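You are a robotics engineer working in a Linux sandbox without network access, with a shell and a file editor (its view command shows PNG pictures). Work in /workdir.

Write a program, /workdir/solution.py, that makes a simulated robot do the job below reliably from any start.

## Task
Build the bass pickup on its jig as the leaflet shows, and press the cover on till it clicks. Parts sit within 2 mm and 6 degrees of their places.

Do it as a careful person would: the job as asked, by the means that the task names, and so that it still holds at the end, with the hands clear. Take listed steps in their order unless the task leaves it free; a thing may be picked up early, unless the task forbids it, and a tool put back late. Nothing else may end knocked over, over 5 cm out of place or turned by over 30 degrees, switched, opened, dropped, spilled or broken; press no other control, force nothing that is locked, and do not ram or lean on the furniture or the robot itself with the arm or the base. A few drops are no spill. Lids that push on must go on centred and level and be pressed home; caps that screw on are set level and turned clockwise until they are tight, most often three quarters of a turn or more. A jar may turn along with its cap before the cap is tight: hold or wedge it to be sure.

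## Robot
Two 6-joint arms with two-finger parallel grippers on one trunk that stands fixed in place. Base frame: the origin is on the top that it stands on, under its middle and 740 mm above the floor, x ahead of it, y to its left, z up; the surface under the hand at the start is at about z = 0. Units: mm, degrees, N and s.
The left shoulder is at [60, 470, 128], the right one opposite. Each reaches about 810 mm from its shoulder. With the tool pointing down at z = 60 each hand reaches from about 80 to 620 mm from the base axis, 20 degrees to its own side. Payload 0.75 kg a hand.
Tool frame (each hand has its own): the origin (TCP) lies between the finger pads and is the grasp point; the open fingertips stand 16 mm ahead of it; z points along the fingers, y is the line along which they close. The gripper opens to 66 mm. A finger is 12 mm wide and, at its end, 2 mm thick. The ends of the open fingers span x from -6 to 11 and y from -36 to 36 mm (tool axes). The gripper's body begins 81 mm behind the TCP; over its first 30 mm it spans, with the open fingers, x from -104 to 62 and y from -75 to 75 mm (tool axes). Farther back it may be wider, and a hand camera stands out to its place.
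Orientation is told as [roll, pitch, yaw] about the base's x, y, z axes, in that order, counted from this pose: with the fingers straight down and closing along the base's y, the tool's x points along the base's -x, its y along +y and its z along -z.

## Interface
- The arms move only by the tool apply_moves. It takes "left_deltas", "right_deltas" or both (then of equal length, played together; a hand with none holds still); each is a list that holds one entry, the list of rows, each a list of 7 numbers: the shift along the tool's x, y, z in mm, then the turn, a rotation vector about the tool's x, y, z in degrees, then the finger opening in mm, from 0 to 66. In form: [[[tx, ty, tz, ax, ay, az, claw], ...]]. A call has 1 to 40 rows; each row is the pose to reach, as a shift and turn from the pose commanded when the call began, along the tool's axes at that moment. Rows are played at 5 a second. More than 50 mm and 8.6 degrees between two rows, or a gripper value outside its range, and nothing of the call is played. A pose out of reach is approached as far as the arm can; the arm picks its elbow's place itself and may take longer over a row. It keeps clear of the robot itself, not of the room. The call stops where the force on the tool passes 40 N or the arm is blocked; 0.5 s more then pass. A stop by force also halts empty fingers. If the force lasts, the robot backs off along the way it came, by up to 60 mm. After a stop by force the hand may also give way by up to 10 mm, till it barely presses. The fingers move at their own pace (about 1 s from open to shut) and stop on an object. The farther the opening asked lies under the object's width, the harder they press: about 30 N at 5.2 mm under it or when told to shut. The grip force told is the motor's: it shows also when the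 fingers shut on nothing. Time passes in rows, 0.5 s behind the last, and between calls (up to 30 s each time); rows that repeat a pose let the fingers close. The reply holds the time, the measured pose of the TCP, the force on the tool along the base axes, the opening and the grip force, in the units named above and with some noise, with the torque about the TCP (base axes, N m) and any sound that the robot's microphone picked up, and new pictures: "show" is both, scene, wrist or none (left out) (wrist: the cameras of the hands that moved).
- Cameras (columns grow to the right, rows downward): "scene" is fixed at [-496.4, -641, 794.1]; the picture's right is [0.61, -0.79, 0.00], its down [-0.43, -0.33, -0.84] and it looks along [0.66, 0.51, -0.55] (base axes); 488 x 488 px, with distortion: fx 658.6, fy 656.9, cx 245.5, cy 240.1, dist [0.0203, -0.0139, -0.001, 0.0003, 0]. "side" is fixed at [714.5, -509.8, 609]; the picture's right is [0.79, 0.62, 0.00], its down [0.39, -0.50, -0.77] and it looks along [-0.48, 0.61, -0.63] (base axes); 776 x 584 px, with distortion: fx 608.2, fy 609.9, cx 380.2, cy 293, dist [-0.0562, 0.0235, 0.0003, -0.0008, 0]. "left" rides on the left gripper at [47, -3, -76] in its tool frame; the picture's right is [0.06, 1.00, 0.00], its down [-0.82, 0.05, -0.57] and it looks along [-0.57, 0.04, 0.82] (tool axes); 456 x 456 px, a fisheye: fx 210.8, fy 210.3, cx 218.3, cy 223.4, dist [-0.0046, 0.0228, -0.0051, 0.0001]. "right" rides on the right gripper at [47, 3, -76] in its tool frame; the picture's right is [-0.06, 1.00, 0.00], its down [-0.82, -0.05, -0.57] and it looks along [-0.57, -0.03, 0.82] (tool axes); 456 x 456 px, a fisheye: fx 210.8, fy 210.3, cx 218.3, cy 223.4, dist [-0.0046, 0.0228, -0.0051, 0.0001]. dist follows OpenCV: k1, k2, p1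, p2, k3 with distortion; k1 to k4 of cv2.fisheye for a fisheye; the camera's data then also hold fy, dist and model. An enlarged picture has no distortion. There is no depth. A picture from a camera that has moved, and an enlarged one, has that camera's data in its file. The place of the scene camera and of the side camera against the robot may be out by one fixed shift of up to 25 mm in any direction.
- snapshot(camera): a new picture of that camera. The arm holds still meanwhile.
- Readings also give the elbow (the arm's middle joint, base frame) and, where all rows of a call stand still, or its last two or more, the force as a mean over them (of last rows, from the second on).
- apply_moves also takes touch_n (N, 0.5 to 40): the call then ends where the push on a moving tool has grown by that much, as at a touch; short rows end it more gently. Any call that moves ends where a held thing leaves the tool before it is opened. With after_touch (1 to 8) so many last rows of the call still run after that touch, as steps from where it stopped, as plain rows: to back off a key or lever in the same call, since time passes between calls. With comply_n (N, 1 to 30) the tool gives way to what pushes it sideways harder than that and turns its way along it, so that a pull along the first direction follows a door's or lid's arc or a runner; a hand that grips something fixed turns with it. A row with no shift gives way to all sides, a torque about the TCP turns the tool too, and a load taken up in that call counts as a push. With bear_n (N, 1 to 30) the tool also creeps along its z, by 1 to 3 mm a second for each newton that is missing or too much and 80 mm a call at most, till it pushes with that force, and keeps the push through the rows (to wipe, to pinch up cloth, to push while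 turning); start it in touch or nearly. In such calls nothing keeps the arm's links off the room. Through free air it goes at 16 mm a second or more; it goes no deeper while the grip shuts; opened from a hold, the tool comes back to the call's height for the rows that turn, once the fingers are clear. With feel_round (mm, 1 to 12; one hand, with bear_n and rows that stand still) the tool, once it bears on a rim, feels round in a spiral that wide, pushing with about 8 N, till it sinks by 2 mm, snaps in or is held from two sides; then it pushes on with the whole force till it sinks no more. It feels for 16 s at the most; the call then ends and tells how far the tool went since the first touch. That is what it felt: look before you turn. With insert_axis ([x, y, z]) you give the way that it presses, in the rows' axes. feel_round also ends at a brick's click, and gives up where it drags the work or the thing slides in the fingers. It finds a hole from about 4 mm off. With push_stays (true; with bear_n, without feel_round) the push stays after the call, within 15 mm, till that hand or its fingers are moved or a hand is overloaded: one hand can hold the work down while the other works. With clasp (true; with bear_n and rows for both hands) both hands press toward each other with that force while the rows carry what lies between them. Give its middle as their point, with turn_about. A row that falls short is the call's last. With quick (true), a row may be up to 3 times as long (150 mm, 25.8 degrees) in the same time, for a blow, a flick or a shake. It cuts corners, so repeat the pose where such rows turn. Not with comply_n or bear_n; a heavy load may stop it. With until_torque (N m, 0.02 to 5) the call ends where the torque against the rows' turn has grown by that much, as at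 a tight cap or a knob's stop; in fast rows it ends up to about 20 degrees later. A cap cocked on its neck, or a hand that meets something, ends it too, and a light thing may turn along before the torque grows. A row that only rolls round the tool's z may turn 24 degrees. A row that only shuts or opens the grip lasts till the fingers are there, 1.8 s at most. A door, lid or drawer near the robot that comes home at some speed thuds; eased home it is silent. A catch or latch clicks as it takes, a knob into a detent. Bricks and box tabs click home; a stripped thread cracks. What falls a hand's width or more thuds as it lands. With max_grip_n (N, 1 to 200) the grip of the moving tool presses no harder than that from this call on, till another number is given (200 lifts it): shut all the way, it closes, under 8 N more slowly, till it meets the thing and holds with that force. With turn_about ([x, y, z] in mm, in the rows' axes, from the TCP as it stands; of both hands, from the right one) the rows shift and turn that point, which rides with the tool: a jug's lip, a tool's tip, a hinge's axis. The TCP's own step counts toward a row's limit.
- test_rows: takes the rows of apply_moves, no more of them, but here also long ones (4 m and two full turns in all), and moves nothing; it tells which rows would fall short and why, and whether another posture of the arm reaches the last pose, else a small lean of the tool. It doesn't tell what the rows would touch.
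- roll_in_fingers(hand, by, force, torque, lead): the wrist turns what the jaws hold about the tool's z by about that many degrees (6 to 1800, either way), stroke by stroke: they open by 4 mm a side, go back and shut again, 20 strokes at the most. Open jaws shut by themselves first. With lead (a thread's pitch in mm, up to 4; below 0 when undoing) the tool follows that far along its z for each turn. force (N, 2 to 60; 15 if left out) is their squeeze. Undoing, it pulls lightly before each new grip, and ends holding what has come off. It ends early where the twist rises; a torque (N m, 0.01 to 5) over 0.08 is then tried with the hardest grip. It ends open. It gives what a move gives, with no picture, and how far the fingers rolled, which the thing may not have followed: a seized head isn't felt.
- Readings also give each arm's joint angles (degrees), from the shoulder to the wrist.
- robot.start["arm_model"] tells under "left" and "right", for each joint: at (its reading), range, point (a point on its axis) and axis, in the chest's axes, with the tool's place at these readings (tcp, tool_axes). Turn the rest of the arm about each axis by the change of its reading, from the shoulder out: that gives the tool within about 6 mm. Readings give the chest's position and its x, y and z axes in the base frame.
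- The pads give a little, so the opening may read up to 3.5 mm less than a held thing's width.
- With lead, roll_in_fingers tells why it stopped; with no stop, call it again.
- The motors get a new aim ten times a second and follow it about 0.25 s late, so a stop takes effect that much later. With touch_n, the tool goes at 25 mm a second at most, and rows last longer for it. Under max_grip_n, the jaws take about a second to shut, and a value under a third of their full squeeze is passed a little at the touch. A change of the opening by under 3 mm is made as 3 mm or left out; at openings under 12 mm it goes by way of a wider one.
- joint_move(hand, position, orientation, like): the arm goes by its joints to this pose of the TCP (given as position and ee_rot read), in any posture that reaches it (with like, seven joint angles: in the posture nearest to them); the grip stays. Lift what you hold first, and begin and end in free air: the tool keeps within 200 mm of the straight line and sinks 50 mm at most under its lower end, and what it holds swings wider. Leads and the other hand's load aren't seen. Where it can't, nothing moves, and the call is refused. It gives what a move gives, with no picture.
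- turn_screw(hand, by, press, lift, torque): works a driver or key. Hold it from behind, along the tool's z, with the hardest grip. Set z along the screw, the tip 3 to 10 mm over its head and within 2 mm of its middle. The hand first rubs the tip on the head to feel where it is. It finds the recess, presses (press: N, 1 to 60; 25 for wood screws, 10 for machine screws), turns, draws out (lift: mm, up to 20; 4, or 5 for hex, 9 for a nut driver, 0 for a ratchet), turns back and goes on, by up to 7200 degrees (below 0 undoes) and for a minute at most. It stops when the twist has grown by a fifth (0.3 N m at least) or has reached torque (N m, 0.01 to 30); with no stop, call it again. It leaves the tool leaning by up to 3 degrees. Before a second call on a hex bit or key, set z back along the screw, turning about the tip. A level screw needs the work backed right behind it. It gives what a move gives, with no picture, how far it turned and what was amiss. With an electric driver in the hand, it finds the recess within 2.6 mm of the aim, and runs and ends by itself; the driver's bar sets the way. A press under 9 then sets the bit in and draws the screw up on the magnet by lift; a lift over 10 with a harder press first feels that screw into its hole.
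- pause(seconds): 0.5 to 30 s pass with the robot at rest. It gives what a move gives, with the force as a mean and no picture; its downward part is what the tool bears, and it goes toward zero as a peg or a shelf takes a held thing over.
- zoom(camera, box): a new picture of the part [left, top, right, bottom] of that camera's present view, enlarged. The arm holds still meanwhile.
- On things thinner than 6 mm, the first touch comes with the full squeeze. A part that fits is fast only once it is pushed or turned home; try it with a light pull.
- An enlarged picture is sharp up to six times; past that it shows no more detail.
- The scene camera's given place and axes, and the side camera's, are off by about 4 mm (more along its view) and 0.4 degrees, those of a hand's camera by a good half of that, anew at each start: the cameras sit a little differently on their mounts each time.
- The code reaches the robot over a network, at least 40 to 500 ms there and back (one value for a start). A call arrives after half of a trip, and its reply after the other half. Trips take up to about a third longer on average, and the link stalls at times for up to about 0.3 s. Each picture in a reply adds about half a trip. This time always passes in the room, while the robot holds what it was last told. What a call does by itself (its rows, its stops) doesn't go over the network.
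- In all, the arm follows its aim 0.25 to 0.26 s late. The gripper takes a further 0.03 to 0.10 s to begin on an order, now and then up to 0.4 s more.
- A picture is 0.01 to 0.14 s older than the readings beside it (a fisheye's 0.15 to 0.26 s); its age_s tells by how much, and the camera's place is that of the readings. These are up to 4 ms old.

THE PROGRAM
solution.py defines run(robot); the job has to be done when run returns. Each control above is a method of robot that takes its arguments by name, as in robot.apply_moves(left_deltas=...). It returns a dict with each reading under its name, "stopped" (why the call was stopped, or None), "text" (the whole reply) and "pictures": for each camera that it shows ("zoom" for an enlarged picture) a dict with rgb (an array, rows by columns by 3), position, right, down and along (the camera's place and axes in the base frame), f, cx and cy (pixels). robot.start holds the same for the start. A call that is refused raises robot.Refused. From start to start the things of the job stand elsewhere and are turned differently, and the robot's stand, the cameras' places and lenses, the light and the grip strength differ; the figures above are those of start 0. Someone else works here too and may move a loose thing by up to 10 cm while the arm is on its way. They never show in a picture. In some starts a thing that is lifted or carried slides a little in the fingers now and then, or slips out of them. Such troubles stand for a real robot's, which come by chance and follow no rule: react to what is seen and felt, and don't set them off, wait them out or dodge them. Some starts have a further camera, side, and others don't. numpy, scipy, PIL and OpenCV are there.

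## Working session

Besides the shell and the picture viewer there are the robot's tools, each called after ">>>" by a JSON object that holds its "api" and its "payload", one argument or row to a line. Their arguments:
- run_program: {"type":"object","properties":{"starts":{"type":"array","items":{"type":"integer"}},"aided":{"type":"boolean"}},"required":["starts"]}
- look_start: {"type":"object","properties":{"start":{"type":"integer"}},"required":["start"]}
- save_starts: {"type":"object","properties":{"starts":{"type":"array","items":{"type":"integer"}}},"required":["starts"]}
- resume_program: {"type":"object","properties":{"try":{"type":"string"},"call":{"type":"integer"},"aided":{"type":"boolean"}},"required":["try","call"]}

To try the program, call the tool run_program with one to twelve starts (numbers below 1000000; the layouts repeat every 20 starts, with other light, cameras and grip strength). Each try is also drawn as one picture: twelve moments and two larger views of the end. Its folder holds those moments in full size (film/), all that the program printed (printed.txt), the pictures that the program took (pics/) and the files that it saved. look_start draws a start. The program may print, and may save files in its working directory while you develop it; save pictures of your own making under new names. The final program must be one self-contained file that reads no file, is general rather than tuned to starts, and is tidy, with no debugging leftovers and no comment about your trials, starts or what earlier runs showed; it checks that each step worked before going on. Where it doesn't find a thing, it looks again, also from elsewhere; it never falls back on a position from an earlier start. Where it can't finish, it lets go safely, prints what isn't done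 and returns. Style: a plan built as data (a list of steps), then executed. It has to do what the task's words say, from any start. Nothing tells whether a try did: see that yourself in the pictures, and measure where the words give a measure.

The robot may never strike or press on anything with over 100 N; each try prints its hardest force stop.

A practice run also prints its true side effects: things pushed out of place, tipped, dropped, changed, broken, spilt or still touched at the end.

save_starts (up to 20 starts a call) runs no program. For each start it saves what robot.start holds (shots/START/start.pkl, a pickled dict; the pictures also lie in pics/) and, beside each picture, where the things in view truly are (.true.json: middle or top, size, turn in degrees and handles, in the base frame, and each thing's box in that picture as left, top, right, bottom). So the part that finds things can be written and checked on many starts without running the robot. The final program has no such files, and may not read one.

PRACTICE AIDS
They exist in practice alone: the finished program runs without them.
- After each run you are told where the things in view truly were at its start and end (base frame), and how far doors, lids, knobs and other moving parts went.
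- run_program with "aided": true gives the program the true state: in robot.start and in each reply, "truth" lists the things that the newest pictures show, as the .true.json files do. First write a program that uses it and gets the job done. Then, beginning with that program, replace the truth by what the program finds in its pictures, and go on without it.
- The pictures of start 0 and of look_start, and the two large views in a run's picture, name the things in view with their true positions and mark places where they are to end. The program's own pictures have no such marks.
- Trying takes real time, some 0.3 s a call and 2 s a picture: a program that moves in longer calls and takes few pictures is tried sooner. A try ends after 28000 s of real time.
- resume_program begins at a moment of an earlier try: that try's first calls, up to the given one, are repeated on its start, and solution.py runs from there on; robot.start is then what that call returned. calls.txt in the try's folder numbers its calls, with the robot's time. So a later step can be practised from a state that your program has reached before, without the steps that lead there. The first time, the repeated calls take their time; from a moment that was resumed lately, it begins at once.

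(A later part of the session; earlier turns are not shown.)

View /workdir/v/a.png

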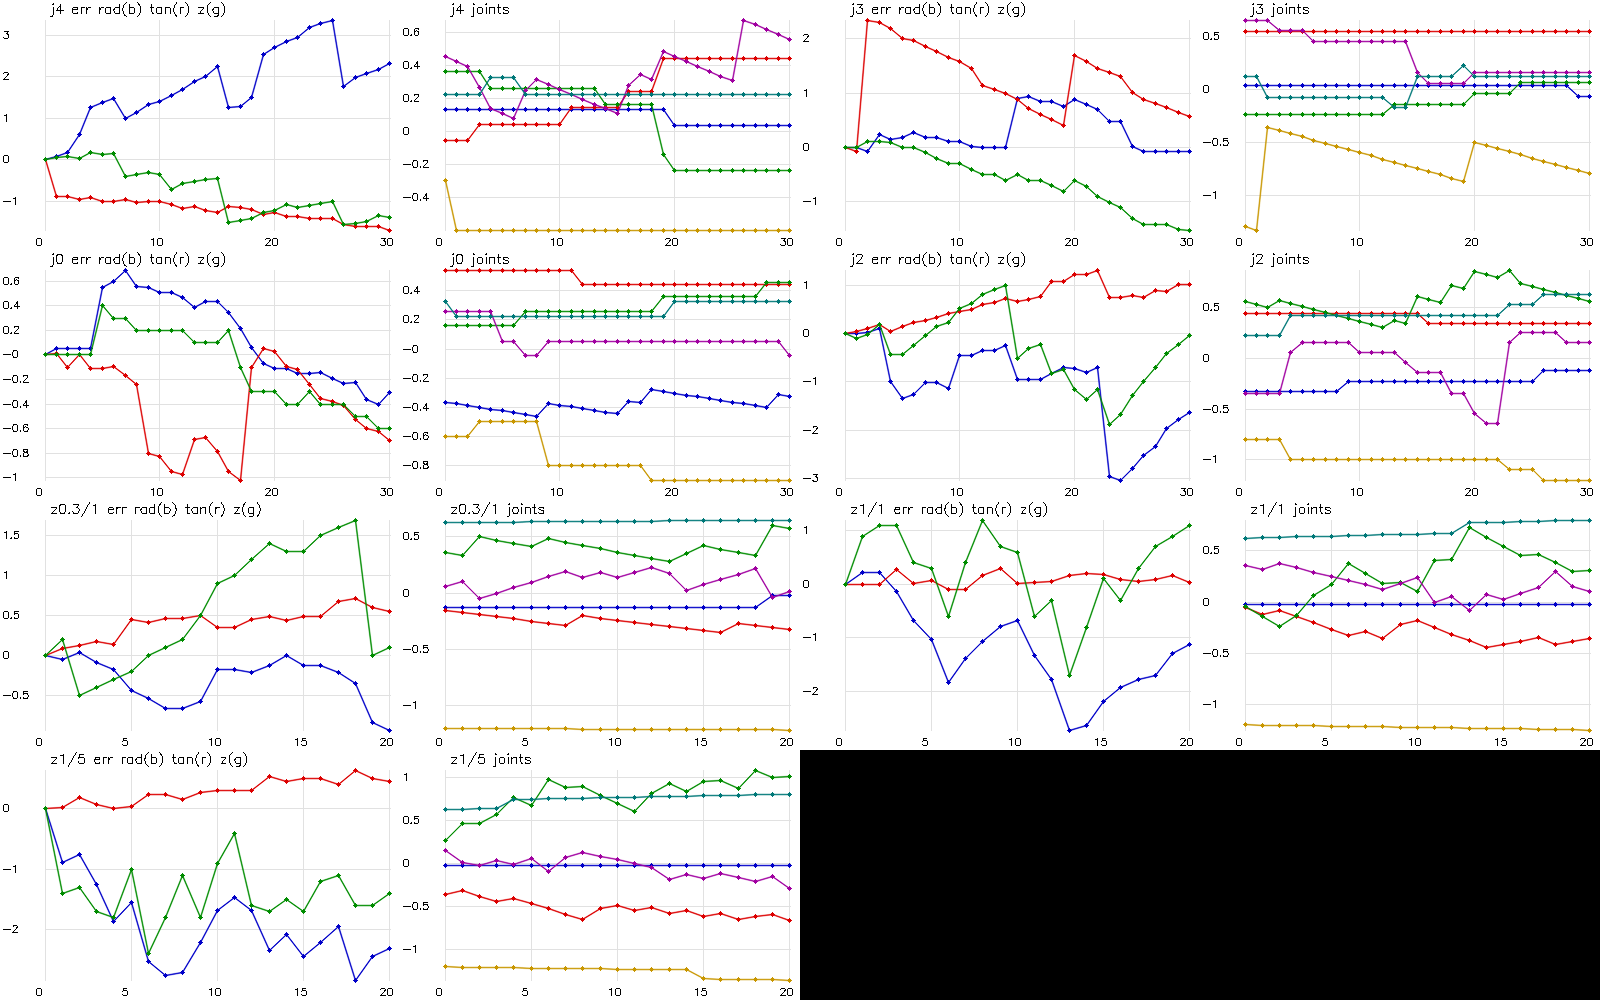

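```bash
cd /workdir && ls && wc -l *.py && cat kin.py cam.py dev.py
```

```text
__pycache__
an1.py
an2.py
an2.txt
an3.py
an4.py
cal_008_start16_left.pkl
cal_008_start16_right.pkl
cal_008_start1_left.pkl
cal_008_start1_right.pkl
cam.py
dev.py
fit.py
fits.pkl
geo.py
kin.py
lay.py
mont.py
pics
plot.py
runs
shots
solution.py
start0
v
   16 an1.py
   34 an2.py
   30 an3.py
   28 an4.py
   26 cam.py
   25 dev.py
  109 fit.py
   34 geo.py
   42 kin.py
   13 lay.py
   15 mont.py
   20 plot.py
   24 solution.py
  416 total
import numpy as np
from scipy.spatial.transform import Rotation as Ro
JOINTS=[0,1,3,4,5,6]
DOWN=np.diag([-1.,1.,-1.])
def pose(R=np.eye(3),p=(0,0,0)):
    T=np.eye(4);T[:3,:3]=R;T[:3,3]=p;return T
def inv(T): return pose(T[:3,:3].T,-T[:3,:3].T@T[:3,3])
def rot(v):
    import cv2
    return cv2.Rodrigues(np.asarray(v,float))[0]
def rvec(R): return Ro.from_matrix(R).as_rotvec()
def read_pose(r,h): return pose(Ro.from_euler('xyz',r[h+'_ee_rot'],degrees=True).as_matrix()@DOWN,r[h+'_position'])
class Chain:
    def __init__(s,start,h):
        m=start['arm_model'][h]
        C=pose(np.array(start['chest axes']).T,start['chest position'])
        s.C=C
        s.at=np.radians(np.array(m['at'])[JOINTS]); s.range=np.radians(np.array(m['range'])[JOINTS])
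        s.pt=np.array(m['point'])[JOINTS]@C[:3,:3].T+C[:3,3]
        ax=np.array(m['axis'])[JOINTS]@C[:3,:3].T; s.ax=ax/np.linalg.norm(ax,axis=1)[:,None]
        s.T0=C@pose(Ro.from_matrix(np.array(m['tool_axes']).T).as_matrix(),m['tcp'])
    def fk(s,q,jac=False):
        T=np.eye(4);P=[];A=[]
        for j in range(6):
            P.append(T[:3,:3]@s.pt[j]+T[:3,3]);A.append(T[:3,:3]@s.ax[j])
            R=rot(s.ax[j]*(q[j]-s.at[j]))
            T=T@pose(R,s.pt[j]-R@s.pt[j])
        T=T@s.T0
        if not jac: return T
        P=np.array(P);A=np.array(A)
        return T,np.vstack([np.cross(A,T[:3,3]-P).T,A.T])
    def ik(s,T,q):
        q=np.array(q,float)
        for i in range(50):
            F,J=s.fk(q,True)
            e=np.r_[T[:3,3]-F[:3,3],rvec(T[:3,:3]@F[:3,:3].T)]
            d=np.linalg.solve(J,e); q+=d/max(1,np.abs(d).max()/.3)
            if np.abs(d).max()<1e-7: break
        return q
def delta(A,B):
    D=inv(A)@B
    return np.r_[D[:3,3],np.degrees(rvec(D[:3,:3]))]
import numpy as np,cv2
from kin import *
class View:
    def __init__(s,p):
        s.rgb=p.get('rgb');s.f=np.array([p['f'],p.get('fy',p['f'])]);s.c=np.array([p['cx'],p['cy']])
        s.model=p.get('model');s.dist=np.array(p.get('dist',[]),float)
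        s.T=pose(Ro.from_matrix(np.array([p['right'],p['down'],p['along']]).T).as_matrix(),p['position'])
    def project(s,X):
        X=np.asarray(X,float)
        if s.model=='fisheye':
            r=np.hypot(X[...,0],X[...,1])+1e-12;t=np.arctan2(r,X[...,2]);t2=t*t;k=s.dist
            return X[...,:2]*(t*(1+t2*(k[0]+t2*(k[1]+t2*(k[2]+t2*k[3]))))/r)[...,None]*s.f+s.c
        u=X[...,:2]/np.maximum(X[...,2:],1e-3)
        if s.model=='radial':
            k=s.dist;x,y=u[...,0],u[...,1];r2=x*x+y*y;g=1+r2*(k[0]+r2*(k[1]+r2*k[4]))
            u=np.stack([x*g+2*k[2]*x*y+k[3]*(r2+2*x*x),y*g+k[2]*(r2+2*y*y)+2*k[3]*x*y],-1)
        return u*s.f+s.c
    def ray(s,px):
        u=(np.asarray(px,float)-s.c)/s.f
        if s.model=='fisheye':
            d=np.hypot(u[...,0],u[...,1])+1e-12;t=d.copy();k=s.dist
            for i in range(12): t2=t*t;t=d/(1+t2*(k[0]+t2*(k[1]+t2*(k[2]+t2*k[3]))))
            return np.concatenate([u*(np.sin(t)/d)[...,None],np.cos(t)[...,None]],-1)
        v=np.concatenate([u,np.ones(u.shape[:-1]+(1,))],-1)
        return v/np.linalg.norm(v,axis=-1,keepdims=True)
def app(T,X): return np.asarray(X,float)@T[:3,:3].T+T[:3,3]
import numpy as np,pickle
from kin import *
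from cam import *
def tool(p,yaw,lean_az=0,lean=0):
    a=np.radians(lean_az)
    return pose(rot(np.radians(lean)*np.array([-np.sin(a),np.cos(a),0]))@rot([0,0,np.radians(yaw)])@DOWN,p)
class Dev:
    def __init__(s,robot):
        s.robot=robot;s.log=[];s.ch={h:Chain(robot.start,h) for h in('left','right')}
        s.C={h:read_pose(robot.start,h) for h in s.ch};s.r=None
        s.tr={}
        for t in robot.start.get('truth',[]): s.tr.setdefault(t['name'],[]).append(t)
    def go(s,h,T,w=66,**k):
        d=delta(s.C[h],T);n=int(max(np.linalg.norm(d[:3])/30,np.linalg.norm(d[3:])/7))+2
        s.r=r=s.robot.apply_moves(**{h+'_deltas':[[list(d*min(1,i/n))+[w] for i in range(1,min(n+2,40)+1)]]},**k)
        s.C[h]=T
        if r['stopped']: print(r['text'])
        return r
    def shot(s,h,X,rad,tag):
        r1=s.robot.snapshot(camera=h);v=View(r1['pictures'][h])
        c=app(inv(v.T),X);u=v.project(c);z=rad/np.linalg.norm(c)*v.f[0];H,W=v.rgb.shape[:2]
        box=np.clip([u[0]-z*W/H,u[1]-z,u[0]+z*W/H,u[1]+z],0,[W,H,W,H])
        r2=s.robot.zoom(camera=h,box=[float(b) for b in box])
        s.log.append(dict(h=h,tag=tag,r={a:b for a,b in s.r.items() if a not in('pictures','truth','text')},raw=r1['pictures'][h],zoom=r2['pictures']['zoom']))
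    def save(s): pickle.dump(({k:v for k,v in s.robot.start.items() if k!='pictures'},s.log),open('log.pkl','wb'))
```

```bash
cd /workdir && cat fit.py geo.py
```

```text
import numpy as np,cv2
from cam import *
def outline(a,b,r,n):
    pts=[]
    for k,(sx,sy) in enumerate(((1,1),(-1,1),(-1,-1),(1,-1))):
        t=np.radians(90*k+np.linspace(0,90,n+1))
        pts.append(np.c_[sx*(a-r)+r*np.cos(t),sy*(b-r)+r*np.sin(t)])
    return np.vstack(pts)
def circle(r,n=24):
    t=np.arange(n)*2*np.pi/n
    return r*np.c_[np.cos(t),np.sin(t)]
def unit(v): return v/np.maximum(np.linalg.norm(v,axis=-1,keepdims=True),1e-12)
class Shape:
    def __init__(s): s.E=[];s.solids=[]
    def edges(s,A,B,n1,n2,crease,w):
        s.E.append(np.c_[A,B,np.broadcast_to(n1,A.shape),np.broadcast_to(n2,A.shape),np.broadcast_to(crease,len(A)),np.broadcast_to(w,len(A))])
    def loft(s,rings,w=1,sharp=.6,foot=1):
        rings=np.array(rings);nxt=np.roll(rings,-1,1)
        N=unit(np.cross(nxt[:-1]-rings[:-1],rings[1:]-rings[:-1]))
        cap=np.ones((1,rings.shape[1],1))
        top=unit(np.cross(rings[-1],nxt[-1]).sum(0));bot=-unit(np.cross(rings[0],nxt[0]).sum(0))
        M=np.concatenate([cap*bot,N,cap*top])
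        for i in range(len(rings)): s.edges(rings[i],nxt[i],M[i],M[i+1],(M[i]*M[i+1]).sum(1)<sharp,w*(foot if i==0 else 1))
        for i in range(len(N)): s.edges(rings[i],rings[i+1],N[i],np.roll(N[i],1,0),(N[i]*np.roll(N[i],1,0)).sum(1)<sharp,w)
        n=np.vstack([N.reshape(-1,3),top,bot]);p=np.vstack([rings[:-1].reshape(-1,3),rings[-1,0],rings[0,0]])
        s.solids.append(np.c_[n,(n*p).sum(1)])
        return s
    def prism(s,levels,at=(0,0),**k):
        return s.loft([np.c_[o+at,np.full(len(o),z)] for z,o in levels],**k)
    def slab(s,a,b,r,z0,z1,at=(0,0),**k):
        o=outline(a,b,r,6);return s.prism([(z0,o),(z1,o)],at,**k)
    def block(s,a,b,z0,z1,c,at=(0,0),**k):
        o=outline(a,b,c,1);i=outline(a-c,b-c,.01,1)
        return s.prism([(z0,i),(z0+c,o),(z1-c,o),(z1,i)],at,**k)
    def rod(s,r,z0,z1,c,at=(0,0),both=False,**k):
        lv=[(z0,circle(r-c)),(z0+c,circle(r))] if both else [(z0,circle(r))]
        return s.prism(lv+[(z1-c,circle(r)),(z1,circle(r-c))],at,**k)
    def hole(s,r,z,at,w=1,up=1):
        A=np.c_[circle(r)+at,np.full(24,z)]
        s.edges(A,np.roll(A,-1,0),[0,0,up],[0,0,up],1,w);return s
    def done(s,step=2.,counts=None):
        E=np.vstack(s.E);L=np.linalg.norm(E[:,3:6]-E[:,:3],axis=1)
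        n=np.ceil(L/step).astype(int)*(L>.05) if counts is None else counts;s.counts=n
        i=np.repeat(np.arange(len(E)),n);t=(np.arange(len(i))-np.repeat(np.cumsum(n)-n,n)+.5)/n[i]
        s.P=E[i,:3]+t[:,None]*(E[i,3:6]-E[i,:3]);s.D=unit(E[i,3:6]-E[i,:3]);s.n1=E[i,6:9];s.n2=E[i,9:12];s.crease=E[i,12]>0
        s.w=E[i,13]*L[i]/n[i]
        return s
    def hides(s,eye,P,grow=-.1):
        out=np.zeros(len(P),bool)
        for S in s.solids:
            a=P@S[:,:3].T-S[:,3]-grow;b=S[:,:3]@eye-S[:,3]-grow
            with np.errstate(all='ignore'): t=a/(a-b)
            lo=np.where(a>0,np.where(b>0,2,t),0).max(1);hi=np.where((a<=0)&(b>0),t,1).min(1)
            out|=lo<hi
        return out
    def seen(s,eye):
        f1=((eye-s.P)*s.n1).sum(1)>0;f2=((eye-s.P)*s.n2).sum(1)>0
        i=np.flatnonzero(((f1!=f2)|(f1&s.crease))&(s.w>0))
        return i[~s.hides(eye,s.P[i])]
def prep(v):
    if not hasattr(v,'img'):
        v.img=cv2.GaussianBlur(np.sqrt(v.rgb.astype(np.float32)+8)*16,(0,0),.7)
    return v.img
def trace(v,T,sh,i):
    X=app(T,sh.P[i]);u=v.project(X);t=v.project(X+sh.D[i]@T[:3,:3].T*.1)-u
    ln=np.linalg.norm(t,axis=1)*10;t=unit(t)
    return X,u,t,np.c_[-t[:,1],t[:,0]],ln
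def profile(v,u,t,n,reach):
    k=np.arange(-reach-1,reach+2,dtype=np.float32)
    g=0
    for o in(-1.2,0,1.2):
        m=(u[:,None]+o*t[:,None]+k[None,:,None]*n[:,None]).astype(np.float32)
        g=g+cv2.remap(prep(v),m[...,0],m[...,1],cv2.INTER_LINEAR,borderMode=cv2.BORDER_REPLICATE)
    return np.linalg.norm(g[:,2:]-g[:,:-2],axis=2)/6
def match(v,T,sh,reach,hide=None):
    i=sh.seen(inv(T)[:3,3])
    X,u,t,n,ln=trace(v,T,sh,i)
    H,W=v.rgb.shape[:2]
    ok=(u>3).all(1)&(u<[W-4,H-4]).all(1)&(X[:,2]>5)
    if hide: ok&=~hide(X)
    i,u,t,n,ln=i[ok],u[ok],t[ok],n[ok],ln[ok]
    if not len(i): return i,u,n,ln,ln
    g=profile(v,u,t,n,reach+1);k=np.arange(-reach,reach+1)
    c=g[:,1:-1];peak=(c>=g[:,:-2])&(c>=g[:,2:])
    sc=np.where(peak,np.minimum(c,12)+.1*c,0)*np.exp(-.5*(k/(reach*.6))**2)
    j=sc.argmax(1);r=np.arange(len(j));a,b,d=g[r,j],g[r,j+1],g[r,j+2]
    off=k[j]+np.clip(.5*(a-d)/np.minimum(a-2*b+d,-1e-6),-.5,.5)
    q=np.where(peak[r,j],b*b/(b*b+9),0)
    return i,u+off[:,None]*n,n,q*sh.w[i],off
def twist(x): return pose(rot(x[3:]),x[:3])
def refine(views,T,sh,reaches=(16,10,6,4,3,2)):
    for reach in reaches:
        M=[(v,inv(v.T),match(v,inv(v.T)@T,sh,reach)) for v in views]
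        for it in range(4):
            A=np.eye(6)*1e-4;b=np.zeros(6);tot=0;good=0
            for v,W,(i,u,n,w,_) in M:
                if not len(i): continue
                C=W@T;X=app(C,sh.P[i]);p=v.project(X);e=((u-p)*n).sum(1)
                G=np.stack([((v.project(X+C[:3,k]*.01)-p)*n).sum(1)*100 for k in range(3)],1)
                J=np.c_[G,np.cross(sh.P[i],G)]
                ww=w/(1+(e/max(.5,reach/4))**2)
                A+=J.T@(J*ww[:,None]);b+=J.T@(e*ww);tot+=sh.w[i].sum();good+=(w*(abs(e)<1)).sum()
            T=T@twist(np.linalg.solve(A,b))
    return T,good/max(tot,1e-9)
def draw(v,T,sh,z=2):
    im=cv2.resize(v.rgb[...,::-1],None,fx=z,fy=z,interpolation=cv2.INTER_CUBIC).copy();C=inv(v.T)@T
    i=sh.seen(inv(C)[:3,3]);u=v.project(app(C,sh.P[i]))
    for p in np.clip(u,-1e3,1e4): cv2.circle(im,tuple(np.round(((p+.5)*z-.5)*16).astype(int)),12,(255,0,255),-1,cv2.LINE_AA,4)
    return im
from fit import *
S4=[(1,1),(1,-1),(-1,1),(-1,-1)]
def jig(p):
    s=Shape().block(85,55,0,p['h1'],p['c1'],foot=0).block(p['a'],p['b'],p['h1']-2,p['h2'],p['c2'],foot=0)
    for sx in(1,-1): s.rod(p['pr'],p['h2'],p['pz'],p['pc'],(sx*p['px'],0),w=2,foot=.1)
    for sx,sy in S4: s.rod(p['sr'],p['h1'],p['sz'],.2,(sx*p['sx'],sy*p['sy']))
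    return s
def base(p):
    s=Shape().slab(p['a'],p['b'],p['r'],0,p['t'])
    for sx in(1,-1):
        s.slab(p['ea'],p['eb'],p['er'],0,p['t'],(sx*(57-p['ea']),0)).hole(p['hr'],p['t'],(sx*p['hx'],0),w=2)
        s.block(p['sa'],p['sb'],p['t']-1,p['sz'],p['sc'],(sx*p['sx'],0),foot=0)
    for sx,sy in S4:
        s.rod(p['pr'],p['sz'],p['pz'],p['pc'],(sx*p['px'],sy*p['py']),w=2,foot=.1)
        s.block(p['la'],p['lb'],p['t']-.3,p['lz'],.3,(sx*p['lx'],sy*p['ly']),foot=0)
    return s
def bar(p): return Shape().block(34,p['b'],0,p['h'],p['c'])
def coil(p):
    s=Shape().slab(p['a'],p['b'],p['r'],0,p['t']).slab(p['a'],p['b'],p['r'],p['h']-p['t'],p['h']).slab(p['a']-1,p['b']-1,p['r'],p['t'],p['h']-p['t'],w=0)
    for x in(-28.5,-9.5,9.5,28.5): s.hole(p['hr'],p['h'],(x,0))
    for x in(1,-1): s.hole(p['sr'],p['h'],(x*p['sx'],0))
    return s
def cover(p):
    s=Shape().slab(47,p['b'],p['r'],0,p['h'])
    for x in(-1.5,-.5,.5,1.5):
        for y in(1,-1): s.hole(p['hr'],p['h'],(x*p['dx'],y*p['dy']))
    return s
def pole(p): return Shape().rod(p['r'],0,23,p['c'],both=True,sharp=.8)
G={'jig':(jig,dict(h1=16,c1=2,a=60,b=19,h2=26,c2=1.2,pr=1.5,pz=34,pc=.35,px=52,sr=2.75,sz=17,sx=74,sy=44)),
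'brass baseplate':(base,dict(a=47,b=25.5,r=4.2,t=2,ea=8.3,eb=7,er=4.2,hr=1.9,hx=52,sa=4,sb=22,sz=8.3,sc=.7,sx=39.5,pr=1.5,pz=20,pc=.35,px=39.5,py=11.5,la=3,lb=1,lz=4.6,lx=19,ly=7.35)),
'ferrite bar':(bar,dict(b=6,h=6,c=.5)),
'copper coil':(coil,dict(a=43.5,b=11,r=8.2,t=1.5,h=13,hr=4.9,sr=1.7,sx=39.5)),
'pickup cover':(cover,dict(b=25.5,r=4.2,h=22,hr=5.15,dx=19,dy=11.5)),
'steel pole':(pole,dict(r=4.75,c=.76))}
```

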